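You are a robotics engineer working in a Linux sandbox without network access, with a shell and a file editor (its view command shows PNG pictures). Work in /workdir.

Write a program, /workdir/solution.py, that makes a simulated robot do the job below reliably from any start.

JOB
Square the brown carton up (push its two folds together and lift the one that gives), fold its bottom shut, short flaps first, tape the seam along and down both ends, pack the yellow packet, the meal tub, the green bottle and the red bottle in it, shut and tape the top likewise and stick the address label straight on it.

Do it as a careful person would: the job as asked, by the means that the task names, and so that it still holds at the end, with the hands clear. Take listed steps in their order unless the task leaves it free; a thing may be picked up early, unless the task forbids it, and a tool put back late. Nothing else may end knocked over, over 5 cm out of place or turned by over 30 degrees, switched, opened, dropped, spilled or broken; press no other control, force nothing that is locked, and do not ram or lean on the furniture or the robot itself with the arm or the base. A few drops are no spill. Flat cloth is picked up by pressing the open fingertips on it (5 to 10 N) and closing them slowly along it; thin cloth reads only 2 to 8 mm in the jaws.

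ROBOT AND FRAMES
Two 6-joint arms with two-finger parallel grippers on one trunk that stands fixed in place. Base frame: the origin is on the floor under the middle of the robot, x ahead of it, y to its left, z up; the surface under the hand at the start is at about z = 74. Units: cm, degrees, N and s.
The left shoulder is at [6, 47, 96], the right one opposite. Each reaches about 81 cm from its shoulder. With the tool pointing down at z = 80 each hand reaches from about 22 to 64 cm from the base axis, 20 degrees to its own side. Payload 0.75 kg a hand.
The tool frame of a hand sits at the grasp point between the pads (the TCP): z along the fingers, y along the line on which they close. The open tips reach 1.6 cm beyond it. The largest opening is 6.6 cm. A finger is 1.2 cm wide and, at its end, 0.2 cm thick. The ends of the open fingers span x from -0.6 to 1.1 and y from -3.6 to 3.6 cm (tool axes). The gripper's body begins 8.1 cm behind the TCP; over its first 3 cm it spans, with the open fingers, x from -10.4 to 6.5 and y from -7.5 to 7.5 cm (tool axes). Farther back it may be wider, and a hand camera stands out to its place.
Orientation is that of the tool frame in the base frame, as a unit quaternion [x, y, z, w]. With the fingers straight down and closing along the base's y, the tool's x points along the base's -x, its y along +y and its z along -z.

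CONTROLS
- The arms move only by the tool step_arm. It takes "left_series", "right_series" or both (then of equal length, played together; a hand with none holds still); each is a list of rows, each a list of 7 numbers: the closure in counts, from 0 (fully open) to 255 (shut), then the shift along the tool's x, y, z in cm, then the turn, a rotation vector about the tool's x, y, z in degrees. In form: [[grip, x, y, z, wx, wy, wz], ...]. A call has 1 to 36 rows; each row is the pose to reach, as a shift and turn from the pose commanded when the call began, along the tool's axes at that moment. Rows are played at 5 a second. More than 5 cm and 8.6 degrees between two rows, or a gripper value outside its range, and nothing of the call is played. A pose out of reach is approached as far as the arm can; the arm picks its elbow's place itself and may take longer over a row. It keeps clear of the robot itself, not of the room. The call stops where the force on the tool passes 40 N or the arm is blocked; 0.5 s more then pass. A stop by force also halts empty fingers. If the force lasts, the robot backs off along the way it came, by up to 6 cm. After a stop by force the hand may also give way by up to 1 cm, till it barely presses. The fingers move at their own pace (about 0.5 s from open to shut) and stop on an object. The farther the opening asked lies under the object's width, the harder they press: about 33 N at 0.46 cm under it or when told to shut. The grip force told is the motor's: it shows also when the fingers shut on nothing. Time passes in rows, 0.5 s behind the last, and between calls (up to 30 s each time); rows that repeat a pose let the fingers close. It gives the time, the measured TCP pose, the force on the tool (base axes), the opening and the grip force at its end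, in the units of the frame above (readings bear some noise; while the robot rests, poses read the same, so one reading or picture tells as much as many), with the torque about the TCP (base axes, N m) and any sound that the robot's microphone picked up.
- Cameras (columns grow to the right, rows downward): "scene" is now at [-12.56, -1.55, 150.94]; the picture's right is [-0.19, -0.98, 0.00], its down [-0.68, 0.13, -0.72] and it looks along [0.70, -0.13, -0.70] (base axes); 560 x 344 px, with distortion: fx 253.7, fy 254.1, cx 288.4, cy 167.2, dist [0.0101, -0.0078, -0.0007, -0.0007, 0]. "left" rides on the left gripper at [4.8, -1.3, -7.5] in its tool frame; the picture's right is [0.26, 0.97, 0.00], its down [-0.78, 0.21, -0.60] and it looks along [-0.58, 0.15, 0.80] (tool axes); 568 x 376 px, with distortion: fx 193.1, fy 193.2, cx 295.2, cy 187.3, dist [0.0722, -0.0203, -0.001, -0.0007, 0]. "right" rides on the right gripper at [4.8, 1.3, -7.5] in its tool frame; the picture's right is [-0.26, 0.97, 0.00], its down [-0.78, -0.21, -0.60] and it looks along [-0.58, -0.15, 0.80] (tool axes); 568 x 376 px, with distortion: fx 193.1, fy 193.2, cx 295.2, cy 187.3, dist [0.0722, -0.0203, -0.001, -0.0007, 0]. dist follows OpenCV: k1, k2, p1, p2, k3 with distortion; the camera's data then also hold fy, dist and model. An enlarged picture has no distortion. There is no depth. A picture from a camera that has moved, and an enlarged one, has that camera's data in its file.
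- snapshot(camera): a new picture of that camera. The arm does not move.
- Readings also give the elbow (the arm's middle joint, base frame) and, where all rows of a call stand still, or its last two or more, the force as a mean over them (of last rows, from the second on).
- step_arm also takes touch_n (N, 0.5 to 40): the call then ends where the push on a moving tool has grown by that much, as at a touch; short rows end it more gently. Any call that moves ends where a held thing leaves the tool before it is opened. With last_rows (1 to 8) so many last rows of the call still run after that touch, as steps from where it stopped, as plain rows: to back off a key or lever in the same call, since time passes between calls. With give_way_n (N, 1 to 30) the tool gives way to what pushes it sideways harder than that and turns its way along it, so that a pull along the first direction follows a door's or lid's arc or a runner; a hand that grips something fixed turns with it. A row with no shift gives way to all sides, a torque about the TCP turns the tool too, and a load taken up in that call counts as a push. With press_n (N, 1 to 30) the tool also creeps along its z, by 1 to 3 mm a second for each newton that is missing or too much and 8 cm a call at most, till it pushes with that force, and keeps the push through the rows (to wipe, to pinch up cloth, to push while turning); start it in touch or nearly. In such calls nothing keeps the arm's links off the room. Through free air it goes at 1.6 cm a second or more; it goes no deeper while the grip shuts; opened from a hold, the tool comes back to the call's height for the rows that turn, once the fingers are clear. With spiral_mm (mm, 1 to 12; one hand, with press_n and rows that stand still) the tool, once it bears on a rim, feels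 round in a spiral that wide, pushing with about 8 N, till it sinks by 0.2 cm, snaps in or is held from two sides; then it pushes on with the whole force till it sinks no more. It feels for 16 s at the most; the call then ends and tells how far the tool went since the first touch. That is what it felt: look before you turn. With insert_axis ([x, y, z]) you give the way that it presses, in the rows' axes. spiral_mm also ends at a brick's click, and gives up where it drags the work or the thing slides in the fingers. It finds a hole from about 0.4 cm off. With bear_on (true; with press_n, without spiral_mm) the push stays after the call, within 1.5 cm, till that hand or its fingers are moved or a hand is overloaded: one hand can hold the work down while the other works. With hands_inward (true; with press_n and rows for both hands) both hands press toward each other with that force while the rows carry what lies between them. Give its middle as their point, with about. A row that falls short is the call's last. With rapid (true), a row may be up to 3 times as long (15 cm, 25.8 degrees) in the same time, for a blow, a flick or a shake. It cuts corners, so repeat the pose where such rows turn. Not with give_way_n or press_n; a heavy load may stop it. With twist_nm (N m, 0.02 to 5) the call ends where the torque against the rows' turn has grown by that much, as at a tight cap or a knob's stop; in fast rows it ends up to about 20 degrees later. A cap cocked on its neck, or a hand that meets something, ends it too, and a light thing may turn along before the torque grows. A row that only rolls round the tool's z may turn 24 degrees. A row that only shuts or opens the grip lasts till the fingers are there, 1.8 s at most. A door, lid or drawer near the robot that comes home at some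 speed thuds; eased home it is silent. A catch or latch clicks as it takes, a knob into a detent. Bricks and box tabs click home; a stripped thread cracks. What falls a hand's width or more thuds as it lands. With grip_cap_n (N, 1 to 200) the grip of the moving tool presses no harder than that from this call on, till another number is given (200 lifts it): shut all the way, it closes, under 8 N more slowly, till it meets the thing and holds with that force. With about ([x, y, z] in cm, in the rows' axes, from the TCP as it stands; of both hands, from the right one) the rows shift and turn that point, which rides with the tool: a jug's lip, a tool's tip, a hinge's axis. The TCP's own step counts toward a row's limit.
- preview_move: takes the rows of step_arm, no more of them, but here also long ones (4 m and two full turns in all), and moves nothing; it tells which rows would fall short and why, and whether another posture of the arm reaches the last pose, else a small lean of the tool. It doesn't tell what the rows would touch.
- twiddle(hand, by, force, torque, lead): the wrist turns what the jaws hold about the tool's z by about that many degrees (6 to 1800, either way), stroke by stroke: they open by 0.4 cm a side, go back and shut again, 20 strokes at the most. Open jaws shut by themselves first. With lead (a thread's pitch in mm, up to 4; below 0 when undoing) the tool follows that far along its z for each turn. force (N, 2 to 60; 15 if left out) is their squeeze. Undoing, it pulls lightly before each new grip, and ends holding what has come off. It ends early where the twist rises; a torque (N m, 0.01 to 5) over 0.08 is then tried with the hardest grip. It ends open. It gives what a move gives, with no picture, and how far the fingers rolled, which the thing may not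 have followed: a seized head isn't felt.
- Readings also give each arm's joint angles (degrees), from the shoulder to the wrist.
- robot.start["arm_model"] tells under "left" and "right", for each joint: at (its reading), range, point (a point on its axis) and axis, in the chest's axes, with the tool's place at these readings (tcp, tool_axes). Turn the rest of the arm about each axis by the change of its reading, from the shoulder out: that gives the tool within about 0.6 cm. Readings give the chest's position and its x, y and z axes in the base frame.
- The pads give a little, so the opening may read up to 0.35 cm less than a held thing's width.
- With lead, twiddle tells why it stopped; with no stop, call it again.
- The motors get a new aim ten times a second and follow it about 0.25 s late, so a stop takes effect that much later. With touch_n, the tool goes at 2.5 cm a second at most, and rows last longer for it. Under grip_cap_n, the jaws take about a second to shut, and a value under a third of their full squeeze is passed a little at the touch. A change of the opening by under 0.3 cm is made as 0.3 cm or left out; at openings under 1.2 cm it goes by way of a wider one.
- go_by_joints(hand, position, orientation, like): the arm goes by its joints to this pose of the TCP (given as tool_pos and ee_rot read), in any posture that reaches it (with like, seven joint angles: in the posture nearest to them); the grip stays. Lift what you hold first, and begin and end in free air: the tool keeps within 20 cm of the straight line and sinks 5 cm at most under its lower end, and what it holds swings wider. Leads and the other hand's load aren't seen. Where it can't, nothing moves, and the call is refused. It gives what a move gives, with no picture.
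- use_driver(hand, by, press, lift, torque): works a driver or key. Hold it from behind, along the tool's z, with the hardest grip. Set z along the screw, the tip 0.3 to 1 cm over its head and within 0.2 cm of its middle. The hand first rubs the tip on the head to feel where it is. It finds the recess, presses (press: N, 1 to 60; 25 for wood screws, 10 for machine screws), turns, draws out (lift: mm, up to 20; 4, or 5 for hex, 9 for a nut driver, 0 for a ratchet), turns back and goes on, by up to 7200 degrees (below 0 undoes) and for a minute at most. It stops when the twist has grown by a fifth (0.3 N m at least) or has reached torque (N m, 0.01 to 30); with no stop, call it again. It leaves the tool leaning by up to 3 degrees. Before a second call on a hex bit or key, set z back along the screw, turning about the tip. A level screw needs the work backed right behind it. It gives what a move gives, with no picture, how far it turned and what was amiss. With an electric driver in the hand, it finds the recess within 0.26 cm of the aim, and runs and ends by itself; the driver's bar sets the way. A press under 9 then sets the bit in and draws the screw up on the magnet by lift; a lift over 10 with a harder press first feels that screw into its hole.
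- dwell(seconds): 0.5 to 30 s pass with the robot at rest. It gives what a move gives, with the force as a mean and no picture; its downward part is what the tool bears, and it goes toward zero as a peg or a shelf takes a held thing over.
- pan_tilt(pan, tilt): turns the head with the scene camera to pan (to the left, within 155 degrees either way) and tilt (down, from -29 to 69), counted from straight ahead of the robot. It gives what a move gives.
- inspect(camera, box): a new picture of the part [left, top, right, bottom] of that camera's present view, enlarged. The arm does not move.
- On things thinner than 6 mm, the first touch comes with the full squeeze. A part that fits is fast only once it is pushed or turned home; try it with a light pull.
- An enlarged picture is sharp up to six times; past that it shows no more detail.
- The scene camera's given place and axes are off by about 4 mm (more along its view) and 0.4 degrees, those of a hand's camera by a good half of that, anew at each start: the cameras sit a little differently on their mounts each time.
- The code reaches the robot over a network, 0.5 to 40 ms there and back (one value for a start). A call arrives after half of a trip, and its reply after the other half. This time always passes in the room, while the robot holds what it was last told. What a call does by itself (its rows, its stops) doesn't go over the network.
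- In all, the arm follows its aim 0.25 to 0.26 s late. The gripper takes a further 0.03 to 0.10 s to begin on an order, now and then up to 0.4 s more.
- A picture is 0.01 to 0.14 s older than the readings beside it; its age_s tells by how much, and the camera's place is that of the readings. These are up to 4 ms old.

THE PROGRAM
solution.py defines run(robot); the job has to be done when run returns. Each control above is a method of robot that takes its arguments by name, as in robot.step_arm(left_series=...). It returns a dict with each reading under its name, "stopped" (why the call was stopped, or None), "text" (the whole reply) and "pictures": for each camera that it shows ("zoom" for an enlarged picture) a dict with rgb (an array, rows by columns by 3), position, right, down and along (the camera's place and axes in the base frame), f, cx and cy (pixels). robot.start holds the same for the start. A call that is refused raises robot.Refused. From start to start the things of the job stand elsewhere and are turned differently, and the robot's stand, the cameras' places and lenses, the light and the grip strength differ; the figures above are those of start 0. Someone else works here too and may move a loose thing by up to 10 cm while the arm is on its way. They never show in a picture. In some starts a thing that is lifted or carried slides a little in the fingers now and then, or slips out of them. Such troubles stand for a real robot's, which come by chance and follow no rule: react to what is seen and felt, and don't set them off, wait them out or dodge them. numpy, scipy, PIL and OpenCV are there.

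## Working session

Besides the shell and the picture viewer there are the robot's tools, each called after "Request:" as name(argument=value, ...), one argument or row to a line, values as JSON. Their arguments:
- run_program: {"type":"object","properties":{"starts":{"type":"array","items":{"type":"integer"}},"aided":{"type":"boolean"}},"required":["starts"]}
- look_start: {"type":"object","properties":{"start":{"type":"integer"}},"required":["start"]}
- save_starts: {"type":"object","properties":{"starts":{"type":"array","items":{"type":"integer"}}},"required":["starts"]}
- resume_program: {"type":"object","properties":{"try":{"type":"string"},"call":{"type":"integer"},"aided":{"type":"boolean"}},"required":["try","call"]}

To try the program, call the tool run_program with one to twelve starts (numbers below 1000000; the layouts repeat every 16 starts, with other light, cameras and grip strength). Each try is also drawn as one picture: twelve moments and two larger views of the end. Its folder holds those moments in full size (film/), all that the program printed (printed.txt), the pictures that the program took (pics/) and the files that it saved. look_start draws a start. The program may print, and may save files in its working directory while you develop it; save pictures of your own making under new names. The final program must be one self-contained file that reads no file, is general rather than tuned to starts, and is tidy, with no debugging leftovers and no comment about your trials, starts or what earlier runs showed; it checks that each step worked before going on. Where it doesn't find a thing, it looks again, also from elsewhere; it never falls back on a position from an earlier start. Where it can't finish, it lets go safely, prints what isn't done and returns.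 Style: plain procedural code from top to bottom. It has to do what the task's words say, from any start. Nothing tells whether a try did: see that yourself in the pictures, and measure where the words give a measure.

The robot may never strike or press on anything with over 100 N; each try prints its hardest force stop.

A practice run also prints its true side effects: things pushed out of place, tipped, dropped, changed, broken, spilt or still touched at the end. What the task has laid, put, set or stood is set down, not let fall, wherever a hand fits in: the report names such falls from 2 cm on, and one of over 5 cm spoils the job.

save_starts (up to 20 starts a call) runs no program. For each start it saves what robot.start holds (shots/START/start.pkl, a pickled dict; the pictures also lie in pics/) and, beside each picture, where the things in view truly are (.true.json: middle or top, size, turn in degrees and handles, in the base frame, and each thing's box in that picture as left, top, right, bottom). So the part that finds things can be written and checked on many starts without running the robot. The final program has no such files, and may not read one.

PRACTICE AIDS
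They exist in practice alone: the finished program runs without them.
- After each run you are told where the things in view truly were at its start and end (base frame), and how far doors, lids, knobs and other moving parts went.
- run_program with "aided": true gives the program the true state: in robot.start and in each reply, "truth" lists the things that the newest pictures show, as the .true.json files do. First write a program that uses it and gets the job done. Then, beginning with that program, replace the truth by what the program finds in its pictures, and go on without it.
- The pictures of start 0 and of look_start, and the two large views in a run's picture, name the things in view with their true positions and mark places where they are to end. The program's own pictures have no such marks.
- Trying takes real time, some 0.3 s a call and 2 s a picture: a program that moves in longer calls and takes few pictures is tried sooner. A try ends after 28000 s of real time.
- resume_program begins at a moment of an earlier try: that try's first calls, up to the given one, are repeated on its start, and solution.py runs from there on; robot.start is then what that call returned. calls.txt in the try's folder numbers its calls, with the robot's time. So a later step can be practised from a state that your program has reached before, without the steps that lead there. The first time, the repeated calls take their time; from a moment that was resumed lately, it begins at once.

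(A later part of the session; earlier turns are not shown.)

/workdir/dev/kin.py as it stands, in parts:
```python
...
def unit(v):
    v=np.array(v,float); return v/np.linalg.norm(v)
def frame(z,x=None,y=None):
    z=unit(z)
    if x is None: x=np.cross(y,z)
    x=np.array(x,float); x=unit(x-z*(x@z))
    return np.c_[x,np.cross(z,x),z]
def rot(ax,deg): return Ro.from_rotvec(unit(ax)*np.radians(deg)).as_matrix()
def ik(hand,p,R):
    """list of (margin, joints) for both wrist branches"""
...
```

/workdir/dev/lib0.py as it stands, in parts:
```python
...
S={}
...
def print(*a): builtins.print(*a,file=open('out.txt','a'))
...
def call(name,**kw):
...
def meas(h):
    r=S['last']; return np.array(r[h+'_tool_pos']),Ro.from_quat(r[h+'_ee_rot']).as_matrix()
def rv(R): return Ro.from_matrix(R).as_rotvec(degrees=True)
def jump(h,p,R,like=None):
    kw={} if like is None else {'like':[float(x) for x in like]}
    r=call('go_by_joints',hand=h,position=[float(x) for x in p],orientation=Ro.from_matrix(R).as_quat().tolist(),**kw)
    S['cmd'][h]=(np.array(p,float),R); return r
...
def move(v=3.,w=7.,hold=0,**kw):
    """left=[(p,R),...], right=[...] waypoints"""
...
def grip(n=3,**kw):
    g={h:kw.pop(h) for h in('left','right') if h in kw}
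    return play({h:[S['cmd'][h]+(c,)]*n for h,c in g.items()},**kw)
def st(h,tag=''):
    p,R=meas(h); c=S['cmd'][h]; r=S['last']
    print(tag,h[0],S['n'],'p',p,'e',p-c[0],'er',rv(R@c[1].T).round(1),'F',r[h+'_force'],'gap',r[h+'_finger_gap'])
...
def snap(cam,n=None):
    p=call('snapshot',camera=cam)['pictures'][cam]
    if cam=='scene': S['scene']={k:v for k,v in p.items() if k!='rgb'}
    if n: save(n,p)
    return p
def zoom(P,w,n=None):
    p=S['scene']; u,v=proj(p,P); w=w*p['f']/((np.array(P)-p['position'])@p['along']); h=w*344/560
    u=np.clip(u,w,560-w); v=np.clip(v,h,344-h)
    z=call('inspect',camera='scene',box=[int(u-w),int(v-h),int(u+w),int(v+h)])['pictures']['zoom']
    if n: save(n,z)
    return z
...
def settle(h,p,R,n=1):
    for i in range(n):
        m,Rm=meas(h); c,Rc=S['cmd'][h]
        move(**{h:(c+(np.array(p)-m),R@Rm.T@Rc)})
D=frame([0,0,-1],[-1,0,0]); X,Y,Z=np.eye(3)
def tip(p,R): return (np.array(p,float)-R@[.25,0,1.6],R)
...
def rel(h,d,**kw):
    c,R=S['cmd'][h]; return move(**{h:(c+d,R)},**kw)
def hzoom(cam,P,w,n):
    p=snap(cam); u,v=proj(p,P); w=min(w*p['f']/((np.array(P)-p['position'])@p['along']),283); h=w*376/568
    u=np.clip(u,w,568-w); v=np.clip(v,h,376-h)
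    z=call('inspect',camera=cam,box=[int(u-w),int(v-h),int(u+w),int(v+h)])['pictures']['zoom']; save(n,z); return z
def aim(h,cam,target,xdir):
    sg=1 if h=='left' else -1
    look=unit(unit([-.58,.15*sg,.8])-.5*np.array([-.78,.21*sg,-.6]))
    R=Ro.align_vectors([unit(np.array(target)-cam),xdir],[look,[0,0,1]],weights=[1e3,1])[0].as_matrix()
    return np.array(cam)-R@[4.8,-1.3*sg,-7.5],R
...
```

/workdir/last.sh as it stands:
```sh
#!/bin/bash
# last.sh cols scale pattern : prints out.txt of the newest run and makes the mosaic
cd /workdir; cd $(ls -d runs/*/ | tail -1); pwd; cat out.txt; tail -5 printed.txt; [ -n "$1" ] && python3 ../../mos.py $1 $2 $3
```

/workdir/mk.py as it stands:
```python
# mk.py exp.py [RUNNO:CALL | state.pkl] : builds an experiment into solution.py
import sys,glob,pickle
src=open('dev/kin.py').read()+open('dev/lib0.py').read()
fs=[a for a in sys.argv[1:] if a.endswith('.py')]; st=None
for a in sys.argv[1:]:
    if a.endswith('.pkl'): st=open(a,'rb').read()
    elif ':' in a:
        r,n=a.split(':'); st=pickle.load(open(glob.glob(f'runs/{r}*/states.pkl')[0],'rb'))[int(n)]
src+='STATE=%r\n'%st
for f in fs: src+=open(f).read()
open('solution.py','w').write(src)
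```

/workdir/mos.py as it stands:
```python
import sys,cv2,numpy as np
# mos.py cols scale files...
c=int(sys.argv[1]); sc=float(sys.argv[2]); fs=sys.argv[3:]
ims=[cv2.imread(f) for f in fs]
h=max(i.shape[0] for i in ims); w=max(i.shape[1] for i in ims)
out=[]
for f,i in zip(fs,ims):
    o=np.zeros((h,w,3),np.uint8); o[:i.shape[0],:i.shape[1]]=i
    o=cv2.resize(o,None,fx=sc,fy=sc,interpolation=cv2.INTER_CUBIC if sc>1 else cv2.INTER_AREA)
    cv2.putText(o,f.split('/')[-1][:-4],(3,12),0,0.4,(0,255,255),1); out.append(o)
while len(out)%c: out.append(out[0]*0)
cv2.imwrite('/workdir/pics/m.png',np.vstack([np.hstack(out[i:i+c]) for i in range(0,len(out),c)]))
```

View /workdir/pics/m.png

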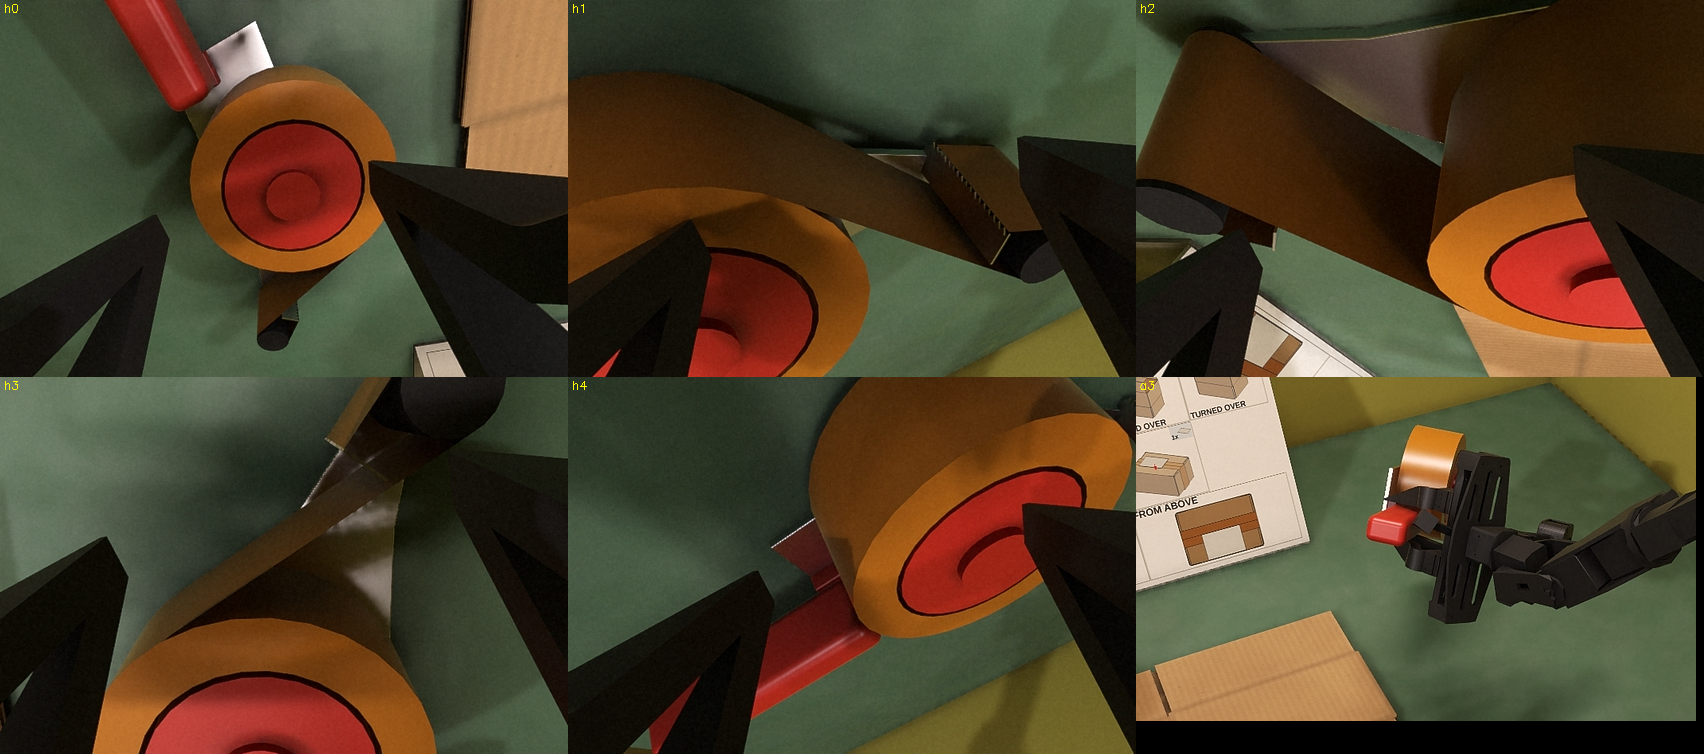

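```bash
cd /workdir; cat > dev/g.py <<'E'
GP=np.array([-3.8,-1.7,-.5]); RO=np.array([14.2,-5.05,0])
def U(phi,s):
    a=np.radians(phi); s=unit(s); x=-np.cos(a)*Z-np.sin(a)*s; y=np.sin(a)*Z-np.cos(a)*s
    return np.c_[x,y,np.cross(x,y)]
def at(r,phi,s=-X):
    G=U(phi,s); return np.array(r)+G@(GP-RO),G@D
def gun(tag=''):
    e=S['truth']['red tape gun']; p,R=meas('right'); r=S['last']
    print(tag,S['n'],'in hand',(D@R.T@(np.array(e['centre'])-p)+GP).round(1),'y',e['yaw'],'t',e['tilt'],'lo',e['foot_top_z'][0],'roller',(p+R@D@(RO-GP)).round(1),'e',(p-S['cmd']['right'][0]).round(1),'er',rv(R.T@S['cmd']['right'][1]).round(),'F',np.round(r['right_force']),'T',r['right_wrist_torque'],'gap',r['right_finger_gap'],'' if e['n']==S['n'] else 'old')
E
cat > dev/e11.py <<'E'
def main():
    jump('left',[30,30,105],D)
    call('pan_tilt',pan=-20,tilt=48); snap('scene')
    G=rot(Z,10); g0=np.array([51.4,-42.1,76.9]); P=g0+G@GP; R=G@D
    jump('right',P+[0,0,10],R); move(right=(P+[0,0,4],R)); settle('right',P+[0,0,4],R,1)
    rel('right',[0,0,-4],v=1.5); grip(right=255,n=5); snap('scene'); gun('grip')
    pv=np.array([14.2,-6.25,-2.9]); piv=g0+G@pv
    def er(t):
        Gt=rot(Z,10)@rot(Y,t/6)@rot(X,t); return piv+Gt@(GP-pv)+[0,0,1],Gt@D
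    for a in (30,60,90):
        move(right=[er(t) for t in range(a-25,a+1,5)]); gun(a)
    move(right=at([62,-36,80],45)); gun('up'); zoom([52,-30,84],22,'a0')
    RL=frame([.1,-.5,-1],x=[-1,0,0]); grip(left=255)
    move(left=[tip([46,-5,95],RL),tip([46,-5,78],RL)]); rel('left',[0,0,-5],v=.3,touch_n=12)
    move(right=at([58,-22,80],45)); gun('over')
    rel('right',[0,0,-6],v=.3,touch_n=8); gun('touch'); snap('left','a1')
    for i in range(3):
        rel('right',[-3,0,0],v=.7); gun(i)
    snap('left','a2'); zoom([52,-22,78],16,'a3')
    rel('right',[-2,0,5],v=.7); gun('lift'); snap('left','a4'); zoom([52,-22,78],16,'a5')
    print(list(S['truth']))
E
python3 mk.py dev/g.py dev/e11.py
```

```text
(no output)
```

Request:
run_program(
  starts=[6],
  aided=true,
)

```text
start 6: the program ran to its end; ended at 34 s after 28 calls; force stops 0; side effects: order gun is still touched; picture: runs/024_start6/film.png
truly, at the start (base frame, cm): brown carton middle [50.0, -4.0, 74.2], turned -90.0 degrees; yellow packet middle [54.6, 31.7, 75.7], turned -180.0 degrees; brown carton inside top [45.3, -4.0, 81.8], turned -90.0 degrees; meal tub middle [49.8, 24.4, 76.2], turned 177.0 degrees; green bottle middle [33.6, 21.8, 78.2], turned -9.0 degrees; red bottle middle [49.0, 13.8, 78.2], turned 50.0 degrees; address label middle [61.0, 17.0, 81.5], turned -90.0 degrees; brown carton left bottom flap middle [41.3, -0.5, 74.8], turned to 0.0 degrees (shut 90.0, open 0.0); brown carton front bottom flap middle [40.9, -4.0, 74.2], turned to 0.0 degrees (shut 90.0, open 0.0); brown carton back bottom flap middle [40.9, -19.0, 75.1], turned to 0.0 degrees (shut 90.0, open 0.0); brown carton left wall middle [50.0, -0.5, 74.8], turned to 2.0 degrees (shut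 90.0, open 0.0); label feeder middle [63.6, 17.0, 77.7], turned -90.0 degrees; brown carton back wall middle [50.0, -19.0, 75.1], turned to 178.0 degrees (shut 90.0, open 0.0); brown carton left top flap middle [58.7, -0.5, 74.8], turned to 0.0 degrees (shut 90.0, open 0.0)
truly, at the end (base frame, cm): brown carton middle [50.9, -0.2, 74.2], turned -109.0 degrees; yellow packet middle [54.6, 31.7, 75.7], turned -180.0 degrees; brown carton inside top [46.5, 1.3, 81.8], turned -109.0 degrees; meal tub middle [49.8, 24.4, 76.2], turned 177.0 degrees; green bottle middle [33.6, 21.8, 78.2], turned -9.0 degrees; red bottle middle [49.0, 14.0, 78.2], turned 52.0 degrees; address label middle [61.0, 17.0, 81.5], turned -90.0 degrees; red tape gun middle [41.3, -24.4, 94.1], turned -26.0 degrees; brown carton front bottom flap middle [42.3, 2.8, 74.2], turned to 0.2 degrees (shut 90.0, open 0.0); brown carton left wall middle [52.1, 3.1, 74.8], turned to 2.0 degrees (shut 90.0, open 0.0); brown carton left bottom flap middle [43.8, 6.0, 74.8], turned to 0.0 degrees (shut 90.0, open 0.0); brown carton back wall middle [46.1, -14.4, 75.1], turned to 178.0 degrees (shut 90.0, open 0.0); brown carton back bottom flap middle [37.5, -11.4, 75.1], turned to 0.0 degrees (shut 90.0, open 0.0); brown carton front top flap middle [59.6, -3.1, 74.2], turned to 0.1 degrees (shut 90.0, open 0.0); brown carton left top flap middle [60.3, 0.3, 74.8], turned to 0.0 degrees (shut 90.0, open 0.0); brown carton right wall middle [45.0, -17.7, 74.4], turned to 2.0 degrees (shut 90.0, open 0.0)
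truly, parts that move: brown carton left bottom flap turns from 90 (shut) to 0 (open) degrees: 0 at the start, 0 to 0 on the way, 0 at the end; brown carton front bottom flap turns from 90 (shut) to 0 (open) degrees: 0 at the start, 0 to 0.2 on the way, 0.2 at the end; brown carton back bottom flap turns from 90 (shut) to 0 (open) degrees: 0 at the start, 0 to 0 on the way, 0 at the end; brown carton left wall turns from 90 (shut) to 0 (open) degrees: 2 at the start, 2 to 2 on the way, 2 at the end; brown carton back wall turns from 90 (shut) to 0 (open) degrees: 178 at the start, 178 to 178 on the way, 178 at the end; brown carton left top flap turns from 90 (shut) to 0 (open) degrees: 0 at the start, 0 to 0 on the way, 0 at the end; brown carton back top flap turns from 90 (shut) to 0 (open) degrees: 0 at the start, 0 to 0 on the way, 0 at the end; brown carton front top flap turns from 90 (shut) to 0 (open) degrees: 0 at the start, 0 to 0.1 on the way, 0.1 at the end
```

```bash
cd /workdir; ./last.sh 3 1 'a?.png'
```

```text
/workdir/runs/024_start6
grip 9 in hand [-0.1 -0.   0.1] y 10.0 t 0 lo 74.0 roller [ 66.3 -44.4  77. ] e [-0.2  0.2 -0.3] er [ 0. -0.  0.] F [-2.  0.  5.] T [0.29, -0.12, 0.0] gap 2.19 
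30 10 in hand [-0.2 -0.2 -0.1] y 9.0 t 29 lo 73.6 roller [ 66.  -45.9  76.8] e [-0.7  0.2 -0.8] er [-0. -1. -1.] F [-8.  2. -2.] T [-0.19, 0.02, -0.08] gap 2.19 
60 11 in hand [-0.1 -0.3 -0.1] y 10.0 t 59 lo 73.2 roller [ 66.6 -47.2  76.3] e [-0.5  0.3 -0.9] er [-0. -1. -1.] F [-8.  4.  2.] T [-0.13, -0.2, 0.0] gap 2.19 
90 12 in hand [-0.2 -0.4 -0. ] y 9.0 t 89 lo 73.7 roller [ 67.  -48.1  75.6] e [-0.3  0.3 -0.6] er [ 0. -0.  0.] F [-9.  4.  4.] T [0.0, -0.49, -0.07] gap 2.19 
up 13 in hand [ 0.1 -0.5 -0. ] y -1.0 t 89 lo 75.0 roller [ 61.  -36.   77.2] e [-0.3  0.1 -2.3] er [-1. -0. -3.] F [  8.  -2. -10.] T [0.02, 0.22, 0.17] gap 2.19 
STOP 17 row 11 (left hand): touch
over 18 in hand [ 0.5 -0.5  0.7] y -26.0 t 74 lo 73.7 roller [ 58.1 -25.   76.4] e [ 0.9 -2.2 -3.1] er [ 0.  3. -3.] F [10. -5. -7.] T [-0.7, -0.34, -0.13] gap 2.24 
STOP 19 row 6 (right hand): touch
touch 19 in hand [ 0.5 -0.5  0.8] y -25.0 t 74 lo 73.5 roller [ 58.1 -24.5  76.2] e [ 0.7 -1.7  0. ] er [ 0.  2. -2.] F [-0. -1. -2.] T [0.06, -0.08, -0.03] gap 2.22 
0 21 in hand [ 0.5 -0.4  0.7] y -25.0 t 75 lo 73.4 roller [ 55.7 -25.4  75.9] e [ 1.4 -2.4 -0.2] er [ 1.  3. -2.] F [ 8. -2. -6.] T [-0.3, -0.24, -0.05] gap 2.21 
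1 22 in hand [ 0.6 -0.4  0.7] y -26.0 t 75 lo 73.4 roller [ 52.8 -25.7  75.9] e [ 1.6 -2.6 -0.2] er [ 1.  4. -3.] F [ 7. -4. -8.] T [-0.36, -0.08, -0.13] gap 2.21 
2 23 in hand [ 0.6 -0.5  0.7] y -26.0 t 74 lo 73.5 roller [ 49.6 -25.4  76. ] e [ 1.4 -2.3 -0. ] er [ 1.  4. -3.] F [ 6. -2. -8.] T [-0.42, 0.09, -0.18] gap 2.21 
lift 26 in hand [ 0.5 -0.6  0.9] y -26.0 t 75 lo 78.2 roller [ 47.1 -24.2  80.9] e [ 1.  -1.3 -0.1] er [ 0.  3. -3.] F [ 6.  0. -9.] T [0.25, 0.19, 0.01] gap 2.19 
['brown carton', 'yellow packet', 'brown carton inside', 'meal tub', 'green bottle', 'red bottle', 'address label', 'brown carton left bottom flap', 'brown carton front bottom flap', 'brown carton back bottom flap', 'brown carton left wall', 'label feeder', 'brown carton back wall', 'brown carton left top flap', 'red tape gun', 'brown carton back top flap', 'brown carton front top flap']
real 62
```

View /workdir/pics/m.png

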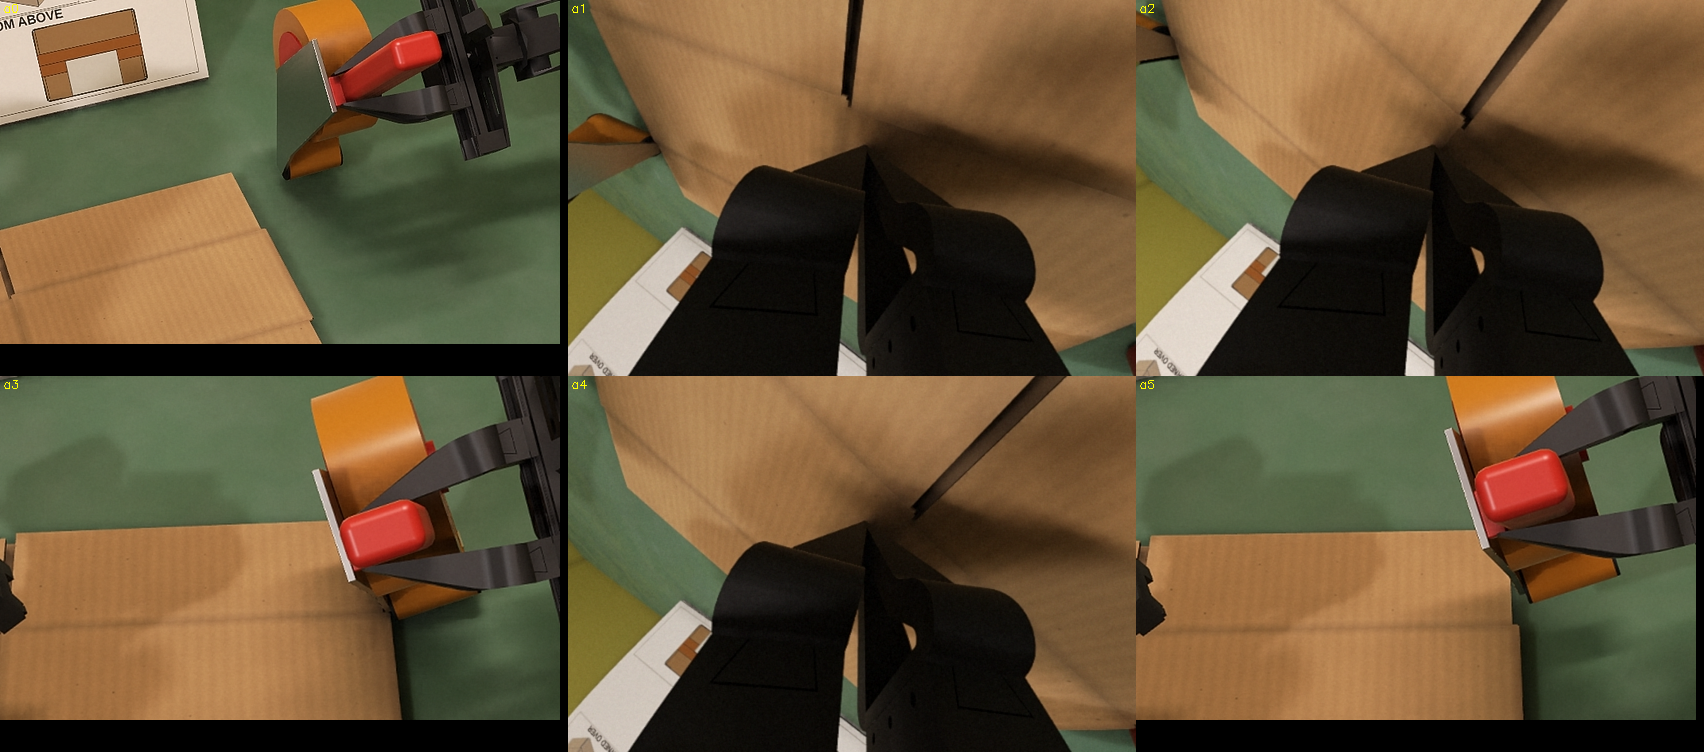

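```bash
cd /workdir; cat > dev/e12.py <<'E'
def main():
    RL=frame([.1,-.5,-1],x=[0,1,0]); grip(left=0)
    move(right=at([60,-36,86],45))
    move(left=[tip([50,-3,95],RL),tip([50,-3,78],RL)]); rel('left',[0,0,-5],v=.3,touch_n=18); st('left')
    move(right=at([59,-18,86],45)); gun('over'); move(right=at([59,-18,80],45)); gun('over')
    rel('right',[0,0,-6],v=.3,touch_n=8); gun('touch'); hzoom('left',[53,-18,78],12,'a0')
    for i in range(3):
        rel('right',[-3,0,0],v=.7); gun(i)
    hzoom('left',[53,-18,78],12,'a1'); zoom([52,-18,78],16,'a3')
    rel('right',[-2,0,5],v=.7); gun('lift'); hzoom('left',[53,-18,78],12,'a2'); zoom([52,-18,78],16,'a5')
    print(list(S['truth'])[-4:])
E
python3 mk.py dev/g.py dev/e12.py 024:13
```

```text
(no output)
```

Request:
resume_program(
  try="024_start6",
  call=13,
  aided=true,
)

```text
start 6: the program ran to its end; ended at 35 s after 19 calls; force stops 0; side effects: order gun is still touched; picture: runs/025_start6/film.png
truly, at the start (base frame, cm): brown carton middle [50.0, -4.0, 74.2], turned -90.0 degrees; yellow packet middle [54.6, 31.7, 75.7], turned -180.0 degrees; brown carton inside top [45.3, -4.0, 81.8], turned -90.0 degrees; meal tub middle [49.8, 24.4, 76.2], turned 177.0 degrees; green bottle middle [33.6, 21.8, 78.2], turned -9.0 degrees; red bottle middle [49.0, 13.8, 78.2], turned 50.0 degrees; address label middle [61.0, 17.0, 81.5], turned -90.0 degrees; brown carton left bottom flap middle [41.3, -0.5, 74.8], turned to 0.0 degrees (shut 90.0, open 0.0); brown carton front bottom flap middle [40.9, -4.0, 74.2], turned to 0.0 degrees (shut 90.0, open 0.0); brown carton back bottom flap middle [40.9, -19.0, 75.1], turned to 0.0 degrees (shut 90.0, open 0.0); brown carton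 left wall middle [50.0, -0.5, 74.8], turned to 2.0 degrees (shut 90.0, open 0.0); label feeder middle [63.6, 17.0, 77.7], turned -90.0 degrees; brown carton back wall middle [50.0, -19.0, 75.1], turned to 178.0 degrees (shut 90.0, open 0.0); brown carton left top flap middle [58.7, -0.5, 74.8], turned to 0.0 degrees (shut 90.0, open 0.0)
truly, at the end (base frame, cm): yellow packet middle [54.6, 31.7, 75.7], turned -180.0 degrees; brown carton inside top [45.3, -4.0, 81.8], turned -90.0 degrees; meal tub middle [49.8, 24.4, 76.2], turned 177.0 degrees; green bottle middle [33.6, 21.8, 78.2], turned -9.0 degrees; red bottle middle [49.0, 13.8, 78.2], turned 50.0 degrees; address label middle [61.0, 17.0, 81.5], turned -90.0 degrees; red tape gun middle [40.8, -18.1, 94.4], turned -3.0 degrees; brown carton left wall middle [50.0, -0.5, 74.8], turned to 2.0 degrees (shut 90.0, open 0.0); brown carton left bottom flap middle [41.3, -0.5, 74.8], turned to 0.0 degrees (shut 90.0, open 0.0); brown carton left top flap middle [58.7, -0.5, 74.8], turned to 0.0 degrees (shut 90.0, open 0.0); brown carton front bottom flap middle [40.9, -4.0, 74.2], turned to -0.0 degrees (shut 90.0, open 0.0); brown carton front top flap middle [59.1, -4.0, 74.2], turned to 0.0 degrees (shut 90.0, open 0.0); brown carton back bottom flap middle [40.9, -19.0, 75.1], turned to 0.0 degrees (shut 90.0, open 0.0); brown carton back wall middle [50.0, -19.0, 75.1], turned to 178.0 degrees (shut 90.0, open 0.0); brown carton back top flap middle [59.1, -19.0, 75.1], turned to 0.4 degrees (shut 90.0, open 0.0); label feeder middle [63.6, 17.0, 77.7], turned -90.0 degrees
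truly, parts that move: brown carton left bottom flap turns from 90 (shut) to 0 (open) degrees: 0 at the start, 0 to 0 on the way, 0 at the end; brown carton front bottom flap turns from 90 (shut) to 0 (open) degrees: 0 at the start, 0 to 0 on the way, -0 at the end; brown carton back bottom flap turns from 90 (shut) to 0 (open) degrees: 0 at the start, 0 to 0 on the way, 0 at the end; brown carton left wall turns from 90 (shut) to 0 (open) degrees: 2 at the start, 2 to 2 on the way, 2 at the end; brown carton back wall turns from 90 (shut) to 0 (open) degrees: 178 at the start, 178 to 178 on the way, 178 at the end; brown carton left top flap turns from 90 (shut) to 0 (open) degrees: 0 at the start, 0 to 0 on the way, 0 at the end; brown carton back top flap turns from 90 (shut) to 0 (open) degrees: 0 at the start, 0 to 0.4 on the way, 0.4 at the end; brown carton front top flap turns from 90 (shut) to 0 (open) degrees: 0 at the start, 0 to 0 on the way, 0 at the end
```

```bash
cd /workdir; ./last.sh 3 1 'a?.png'
```

```text
/workdir/runs/025_start6
REACH left -13 16
STOP 17 row 8 (left hand): touch
 l 17 p [49.47 -1.53 92.52] e [-0.38  0.98  0.  ] er [2.3 2.2 1.9] F [-12.1, 10.4, -2.5] gap 6.59
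over 18 in hand [ 0.2 -0.4  0. ] y -2.0 t 87 lo 79.1 roller [ 57.  -18.2  81.3] e [-0.7  0.1 -3.9] er [-2.  1. -5.] F [-5. -2. -3.] T [0.05, 0.28, 0.17] gap 2.19 
over 19 in hand [ 0.1 -0.5  0. ] y -2.0 t 88 lo 74.6 roller [ 57.6 -18.2  76.9] e [-0.6  0.1 -2.6] er [-2.  1. -3.] F [-1. -1.  2.] T [-0.2, 0.08, -0.07] gap 2.19 
STOP 20 row 7 (right hand): touch
touch 20 in hand [ 0.  -0.4  0.1] y -2.0 t 88 lo 74.6 roller [ 58.1 -17.8  76.6] e [-0.6  0.1  0. ] er [-1. -0. -1.] F [ 0.  0. -0.] T [0.03, -0.51, -0.07] gap 2.19 
0 23 in hand [ 0.1 -0.4  0. ] y -3.0 t 88 lo 74.6 roller [ 55.4 -18.5  76.6] e [-0.1 -0.3  0.2] er [-1.  1. -2.] F [ 7.  1. -2.] T [0.04, -0.38, 0.07] gap 2.19 
1 24 in hand [ 0.1 -0.5  0.1] y -3.0 t 87 lo 74.6 roller [ 52.3 -18.4  76.7] e [-0.2 -0.1  0.2] er [-1.  1. -2.] F [ 6.  0. -3.] T [-0.02, -0.27, 0.04] gap 2.19 
2 25 in hand [ 0.  -0.4  0.1] y -3.0 t 87 lo 74.6 roller [ 49.2 -18.5  76.7] e [-0.2 -0.2  0.2] er [-1.  1. -2.] F [ 6.  1. -4.] T [-0.09, -0.22, -0.03] gap 2.19 
lift 29 in hand [ 0.1 -0.5  0.1] y -3.0 t 87 lo 78.5 roller [ 46.7 -18.4  80.9] e [-0.3  0.  -0.4] er [-2.  1. -4.] F [ 6.  1. -9.] T [0.13, 0.16, 0.09] gap 2.19 
['brown carton left top flap', 'red tape gun', 'brown carton back top flap', 'brown carton front top flap']
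real 39
```

View /workdir/pics/m.png

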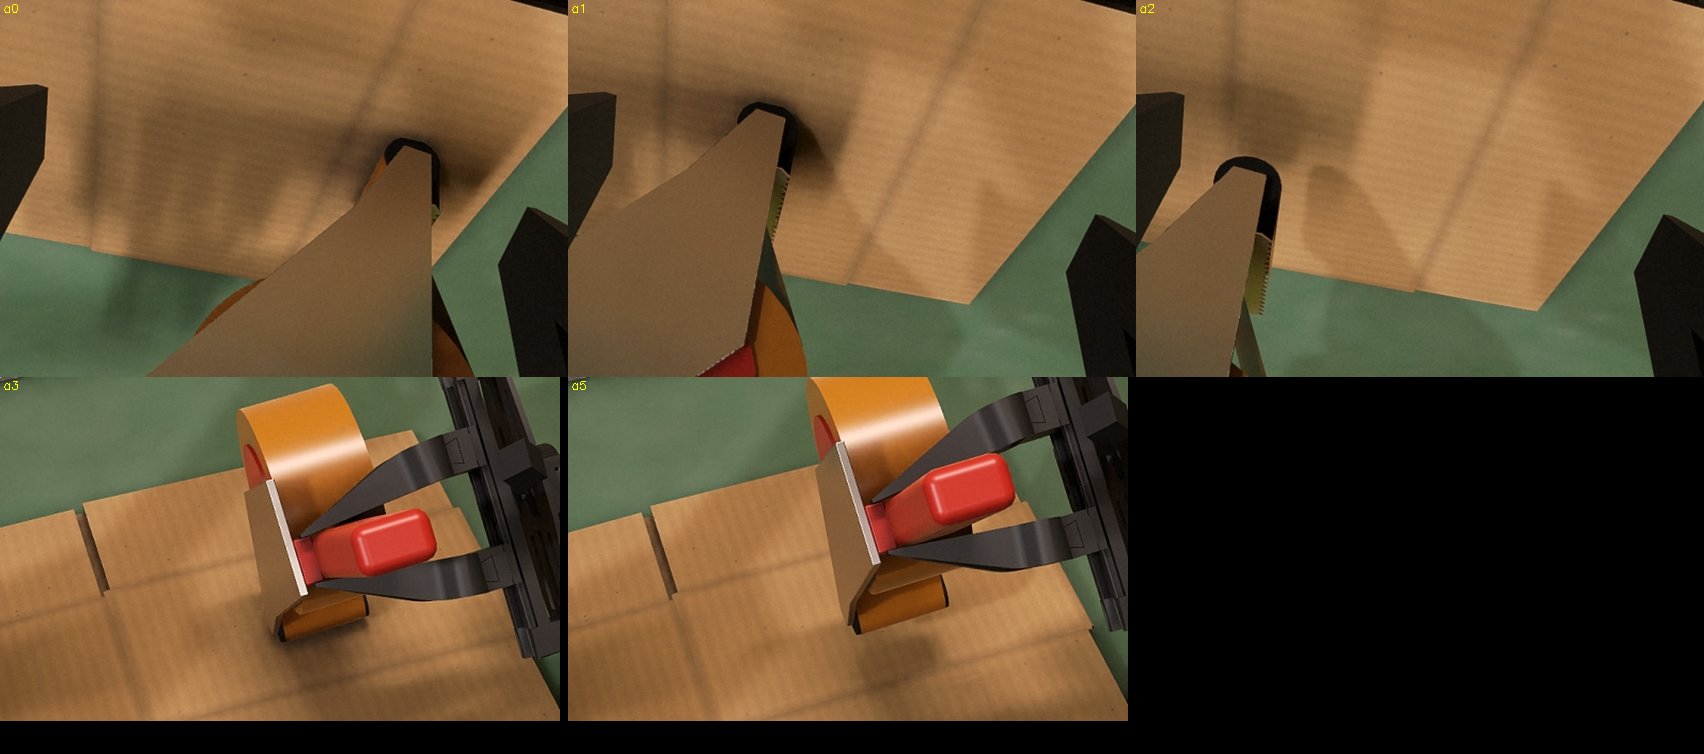

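```bash
cd /workdir; cat > dev/e13.py <<'E'
def main():
    grip(left=0)
    move(right=at([60,-36,86],45))
    s=unit([-1,0,0])
    move(right=at([52,0,100],45)); gun()
    p,R=meas('right'); r=p+R@D@(RO-GP)
    for i,(d,xd) in enumerate((([8,10,-4],[.3,-1,0]),([0,9,-8],[.3,-1,0.3]),([0,13,0],[.3,-1,0]))):
        P,RR=aim('left',r+d,r,unit(xd)+[0,0,-.6]); b=max(ik('left',P,RR),key=lambda x:x[0]); print(b)
        try: jump('left',P,RR,b[1]); hzoom('left',r,5,'a%d'%i)
        except Exception as e: print(e)
    jump('left',[30,35,105],D)
    move(right=at([40,-15,100],-80)); gun();p,R=meas('right'); r=p+R@D@(RO-GP); zoom(r,9,'a3')
    move(right=at([40,-15,108],-120)); gun();p,R=meas('right'); r=p+R@D@(RO-GP); zoom(r,9,'a4')
E
python3 mk.py dev/g.py dev/e13.py 024:13
```

```text
(no output)
```

Request:
resume_program(
  try="024_start6",
  call=13,
  aided=true,
)

```text
start 6: the program crashed; ended at 25 s after 9 calls; force stops 0; side effects: order gun is still touched; picture: runs/026_start6/film.png
truly, at the start (base frame, cm): brown carton middle [50.0, -4.0, 74.2], turned -90.0 degrees; yellow packet middle [54.6, 31.7, 75.7], turned -180.0 degrees; brown carton inside top [45.3, -4.0, 81.8], turned -90.0 degrees; meal tub middle [49.8, 24.4, 76.2], turned 177.0 degrees; green bottle middle [33.6, 21.8, 78.2], turned -9.0 degrees; red bottle middle [49.0, 13.8, 78.2], turned 50.0 degrees; address label middle [61.0, 17.0, 81.5], turned -90.0 degrees; brown carton left bottom flap middle [41.3, -0.5, 74.8], turned to 0.0 degrees (shut 90.0, open 0.0); brown carton front bottom flap middle [40.9, -4.0, 74.2], turned to 0.0 degrees (shut 90.0, open 0.0); brown carton back bottom flap middle [40.9, -19.0, 75.1], turned to 0.0 degrees (shut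 90.0, open 0.0); brown carton left wall middle [50.0, -0.5, 74.8], turned to 2.0 degrees (shut 90.0, open 0.0); label feeder middle [63.6, 17.0, 77.7], turned -90.0 degrees; brown carton back wall middle [50.0, -19.0, 75.1], turned to 178.0 degrees (shut 90.0, open 0.0); brown carton left top flap middle [58.7, -0.5, 74.8], turned to 0.0 degrees (shut 90.0, open 0.0)
truly, at the end (base frame, cm): yellow packet middle [54.6, 31.7, 75.7], turned -180.0 degrees; brown carton inside top [45.3, -4.0, 81.8], turned -90.0 degrees; meal tub middle [49.8, 24.4, 76.2], turned 177.0 degrees; green bottle middle [33.6, 21.8, 78.2], turned -9.0 degrees; red bottle middle [49.0, 13.8, 78.2], turned 50.0 degrees; address label middle [61.0, 17.0, 81.5], turned -90.0 degrees; red tape gun middle [45.3, 0.0, 111.1], turned -3.0 degrees; brown carton left wall middle [50.0, -0.5, 74.8], turned to 2.0 degrees (shut 90.0, open 0.0); brown carton left top flap middle [58.7, -0.5, 74.8], turned to 0.0 degrees (shut 90.0, open 0.0); brown carton left bottom flap middle [41.3, -0.5, 74.8], turned to 0.0 degrees (shut 90.0, open 0.0); brown carton front bottom flap middle [40.9, -4.0, 74.2], turned to 0.0 degrees (shut 90.0, open 0.0); label feeder middle [63.6, 17.0, 77.7], turned -90.0 degrees; brown carton back wall middle [50.0, -19.0, 75.1], turned to 178.0 degrees (shut 90.0, open 0.0); brown carton back top flap middle [59.1, -19.0, 75.1], turned to 0.0 degrees (shut 90.0, open 0.0); brown carton back bottom flap middle [40.9, -19.0, 75.1], turned to 0.0 degrees (shut 90.0, open 0.0); carton leaflet middle [86.9, -11.5, 87.3], turned -90.0 degrees
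truly, parts that move: brown carton left bottom flap turns from 90 (shut) to 0 (open) degrees: 0 at the start, 0 to 0 on the way, 0 at the end; brown carton front bottom flap turns from 90 (shut) to 0 (open) degrees: 0 at the start, 0 to 0 on the way, 0 at the end; brown carton back bottom flap turns from 90 (shut) to 0 (open) degrees: 0 at the start, 0 to 0 on the way, 0 at the end; brown carton left wall turns from 90 (shut) to 0 (open) degrees: 2 at the start, 2 to 2 on the way, 2 at the end; brown carton back wall turns from 90 (shut) to 0 (open) degrees: 178 at the start, 178 to 178 on the way, 178 at the end; brown carton left top flap turns from 90 (shut) to 0 (open) degrees: 0 at the start, 0 to 0 on the way, 0 at the end; brown carton back top flap turns from 90 (shut) to 0 (open) degrees: 0 at the start, 0 to 0 on the way, 0 at the end
Traceback (most recent call last):
  File "solution.py", line 150, in run
    try: main()
         ~~~~^^
  File "solution.py", line 196, in main
    jump('left',[30,35,105],D)
    ~~~~^^^^^^^^^^^^^^^^^^^^^^
  File "solution.py", line 64, in jump
    r=call('go_by_joints',hand=h,position=[float(x) for x in p],orientation=Ro.from_matrix(R).as_quat().tolist(),**kw)
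  File "solution.py", line 49, in call
    r=getattr(ROBOT[0],name)(**kw)
Refused: it found no way there; nothing moved
```

```bash
cd /workdir; ./last.sh 3 1 'a?.png'
```

```text
/workdir/runs/026_start6
 16 in hand [ 0.2 -0.2  0. ] y -3.0 t 88 lo 95.4 roller [51.3 -0.4 97.5] e [-0.3  0.1 -2.2] er [-2.  1. -2.] F [-7. -7. -6.] T [0.11, 0.21, 0.06] gap 2.19 
(np.float64(-17.27376317550572), None)
it found no way there; nothing moved
(np.float64(13.544638964725117), array([ 30.4 ,  56.46,   0.  ,  76.8 , -44.68, -90.94,   8.06]))
it found no way there; nothing moved
(np.float64(36.50272068797881), array([ 28.5 ,  33.5 ,   0.  ,  83.71, -82.82, -56.68,  24.06]))
real 21
           ~~~~~~~~~~~~^^
Refused: it found no way there; nothing moved
```

View /workdir/pics/m.png

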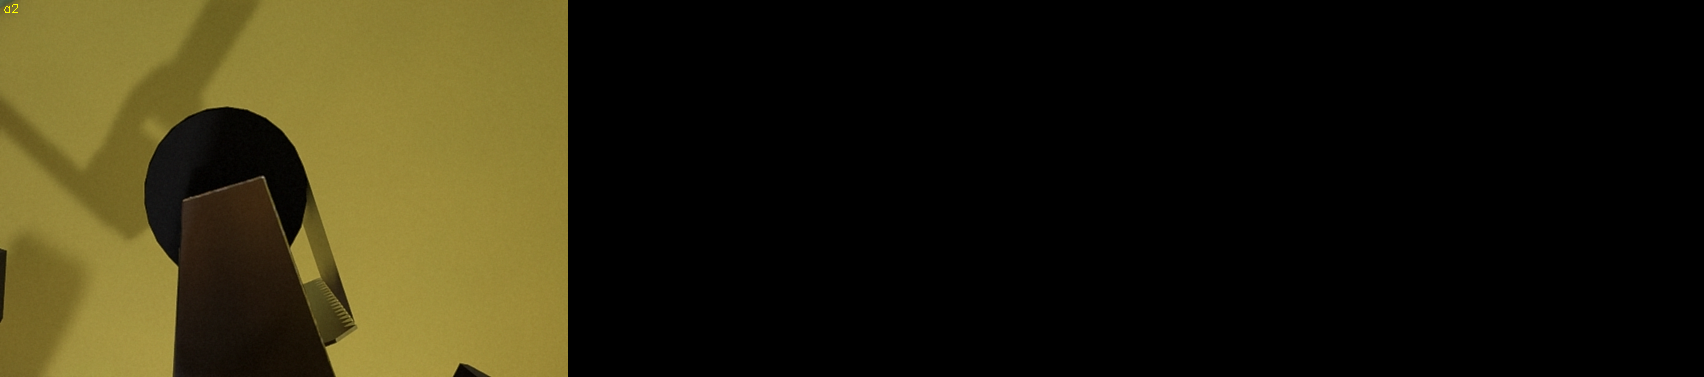

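```bash
cd /workdir; cat > dev/e14.py <<'E'
def main():
    RL=frame([.5,-.7,-1],x=[0,1,0]); grip(left=0)
    move(right=at([60,-36,86],45))
    move(left=[tip([46,0,95],RL),tip([46,0,78],RL)]); rel('left',[0,0,-5],v=.3,touch_n=18); st('left')
    move(right=at([59,-18,86],12)); gun('over'); move(right=at([59,-18,80],12)); gun('over')
    rel('right',[0,0,-6],v=.3,touch_n=8); gun('touch')
    for i in range(3):
        rel('right',[0,0,-.7],v=.3,hold=3); gun('press')
        rel('right',[-3,0,0],v=.7); gun(i); hzoom('left',[53,-18,78],12,'a%d'%i)
    zoom([52,-18,78],16,'a3')
    rel('right',[-2,0,7],v=.7); gun('lift'); hzoom('left',[53,-18,78],12,'a4'); zoom([52,-18,78],16,'a5')
    print(list(S['truth'])[-4:])
E
python3 mk.py dev/g.py dev/e14.py 024:13
```

```text
(no output)
```

Request:
resume_program(
  try="024_start6",
  call=13,
  aided=true,
)

```text
start 6: the program ran to its end; ended at 42 s after 24 calls; force stops 0; side effects: order gun is still touched; picture: runs/027_start6/film.png
truly, at the start (base frame, cm): brown carton middle [50.0, -4.0, 74.2], turned -90.0 degrees; yellow packet middle [54.6, 31.7, 75.7], turned -180.0 degrees; brown carton inside top [45.3, -4.0, 81.8], turned -90.0 degrees; meal tub middle [49.8, 24.4, 76.2], turned 177.0 degrees; green bottle middle [33.6, 21.8, 78.2], turned -9.0 degrees; red bottle middle [49.0, 13.8, 78.2], turned 50.0 degrees; address label middle [61.0, 17.0, 81.5], turned -90.0 degrees; brown carton left bottom flap middle [41.3, -0.5, 74.8], turned to 0.0 degrees (shut 90.0, open 0.0); brown carton front bottom flap middle [40.9, -4.0, 74.2], turned to 0.0 degrees (shut 90.0, open 0.0); brown carton back bottom flap middle [40.9, -19.0, 75.1], turned to 0.0 degrees (shut 90.0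, open 0.0); brown carton left wall middle [50.0, -0.5, 74.8], turned to 2.0 degrees (shut 90.0, open 0.0); label feeder middle [63.6, 17.0, 77.7], turned -90.0 degrees; brown carton back wall middle [50.0, -19.0, 75.1], turned to 178.0 degrees (shut 90.0, open 0.0); brown carton left top flap middle [58.7, -0.5, 74.8], turned to 0.0 degrees (shut 90.0, open 0.0)
truly, at the end (base frame, cm): yellow packet middle [54.6, 31.7, 75.7], turned -180.0 degrees; brown carton inside top [45.6, -4.4, 81.8], turned -90.0 degrees; meal tub middle [49.8, 24.4, 76.2], turned 177.0 degrees; green bottle middle [33.6, 21.8, 78.2], turned -9.0 degrees; red bottle middle [49.0, 13.8, 78.2], turned 50.0 degrees; address label middle [61.0, 17.0, 81.5], turned -90.0 degrees; brown carton left bottom flap middle [41.6, -0.9, 74.8], turned to 0.3 degrees (shut 90.0, open 0.0); brown carton left wall middle [50.3, -0.9, 74.8], turned to 2.0 degrees (shut 90.0, open 0.0); red tape gun middle [49.5, -18.2, 95.4], turned -25.0 degrees; brown carton front bottom flap middle [41.2, -4.4, 74.2], turned to 0.0 degrees (shut 90.0, open 0.0); brown carton left top flap middle [59.1, -0.9, 74.8], turned to 0.0 degrees (shut 90.0, open 0.0); brown carton front top flap middle [59.5, -4.4, 74.2], turned to 0.1 degrees (shut 90.0, open 0.0); brown carton back bottom flap middle [41.2, -19.4, 75.1], turned to 0.0 degrees (shut 90.0, open 0.0); brown carton back wall middle [50.3, -19.4, 75.1], turned to 178.0 degrees (shut 90.0, open 0.0); label feeder middle [63.6, 17.0, 77.7], turned -90.0 degrees; brown carton back top flap middle [59.5, -19.4, 75.1], turned to 0.4 degrees (shut 90.0, open 0.0)
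truly, parts that move: brown carton left bottom flap turns from 90 (shut) to 0 (open) degrees: 0 at the start, 0 to 0.4 on the way, 0.3 at the end; brown carton front bottom flap turns from 90 (shut) to 0 (open) degrees: 0 at the start, 0 to 0 on the way, 0 at the end; brown carton back bottom flap turns from 90 (shut) to 0 (open) degrees: 0 at the start, 0 to 0 on the way, 0 at the end; brown carton left wall turns from 90 (shut) to 0 (open) degrees: 2 at the start, 2 to 2 on the way, 2 at the end; brown carton back wall turns from 90 (shut) to 0 (open) degrees: 178 at the start, 178 to 178 on the way, 178 at the end; brown carton left top flap turns from 90 (shut) to 0 (open) degrees: 0 at the start, 0 to 0 on the way, 0 at the end; brown carton back top flap turns from 90 (shut) to 0 (open) degrees: 0 at the start, 0 to 0.5 on the way, 0.4 at the end; brown carton front top flap turns from 90 (shut) to 0 (open) degrees: 0.1 at the start, 0.1 to 0.1 on the way, 0.1 at the end
```

```bash
cd /workdir; ./last.sh 3 1 'a?.png'
```

```text
/workdir/runs/027_start6
STOP 17 row 7 (left hand): touch
 l 17 p [45.18  0.42 78.31] e [-0.15 -0.22  0.  ] er [-0.8  0.4  0.3] F [-0.2, -1.6, 1.5] gap 6.58
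over 18 in hand [ 0.3 -0.1 -0. ] y -17.0 t 88 lo 80.3 roller [ 57.4 -18.4  81.9] e [-0.5  0.3 -4.1] er [-1.  2. -3.] F [-12.  -3.  -2.] T [-0.01, 0.03, 0.16] gap 2.19 
over 19 in hand [ 0.3 -0.2  0.1] y -16.0 t 88 lo 75.0 roller [ 57.6 -18.4  76.7] e [-0.5  0.3 -3.3] er [-1.  2. -3.] F [ 0. -0.  1.] T [-0.18, 0.18, -0.08] gap 2.19 
STOP 20 row 5 (right hand): touch
touch 20 in hand [ 0.2 -0.3  0.1] y -10.0 t 89 lo 75.0 roller [ 57.7 -17.9  76.6] e [-0.4  0.3  0. ] er [-0.  1. -3.] F [-2.  0.  0.] T [0.17, -0.07, 0.06] gap 2.19 
press 21 in hand [ 0.2 -0.2  0.1] y -10.0 t 89 lo 75.0 roller [ 57.6 -17.9  76.6] e [-0.4  0.3  0.7] er [-0.  1. -3.] F [-1. -1.  3.] T [0.04, 0.27, -0.11] gap 2.19 
0 22 in hand [ 0.3 -0.2  0.1] y -8.0 t 89 lo 75.0 roller [ 55.2 -18.2  76.7] e [ 0.  -0.1  0.8] er [ 0.  0. -3.] F [10.  1.  3.] T [0.02, 0.07, 0.11] gap 2.19 
press 25 in hand [ 0.3 -0.2  0.1] y -8.0 t 89 lo 75.0 roller [ 55.2 -18.1  76.7] e [-0.1 -0.1  1.5] er [ 0.  0. -2.] F [ 1. -1.  7.] T [-0.11, 0.28, -0.1] gap 2.19 
1 26 in hand [ 0.3 -0.3  0. ] y -8.0 t 89 lo 75.0 roller [ 52.6 -18.1  76.7] e [ 0.2 -0.1  1.5] er [ 0.  0. -2.] F [8. 1. 5.] T [0.0, -0.03, 0.03] gap 2.19 
press 29 in hand [ 0.3 -0.3  0. ] y -7.0 t 89 lo 75.0 roller [ 52.5 -18.1  76.7] e [ 0.1 -0.1  2.2] er [ 0. -0. -2.] F [4. 0. 8.] T [-0.15, 0.19, -0.03] gap 2.19 
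2 30 in hand [ 0.3 -0.4  0.1] y -7.0 t 89 lo 75.0 roller [ 49.9 -18.1  76.7] e [ 0.3 -0.2  2.2] er [ 1. -0. -1.] F [7. 0. 7.] T [-0.03, -0.04, 0.03] gap 2.19 
lift 34 in hand [ 0.4 -0.3  0.1] y -25.0 t 87 lo 79.3 roller [ 46.8 -18.6  81. ] e [-0.   0.  -0.5] er [-1.  2. -4.] F [ 9.  2. -8.] T [0.19, 0.06, 0.03] gap 2.19 
['red tape gun', 'brown carton back top flap', 'brown carton front top flap', 'carton leaflet']
real 56
```

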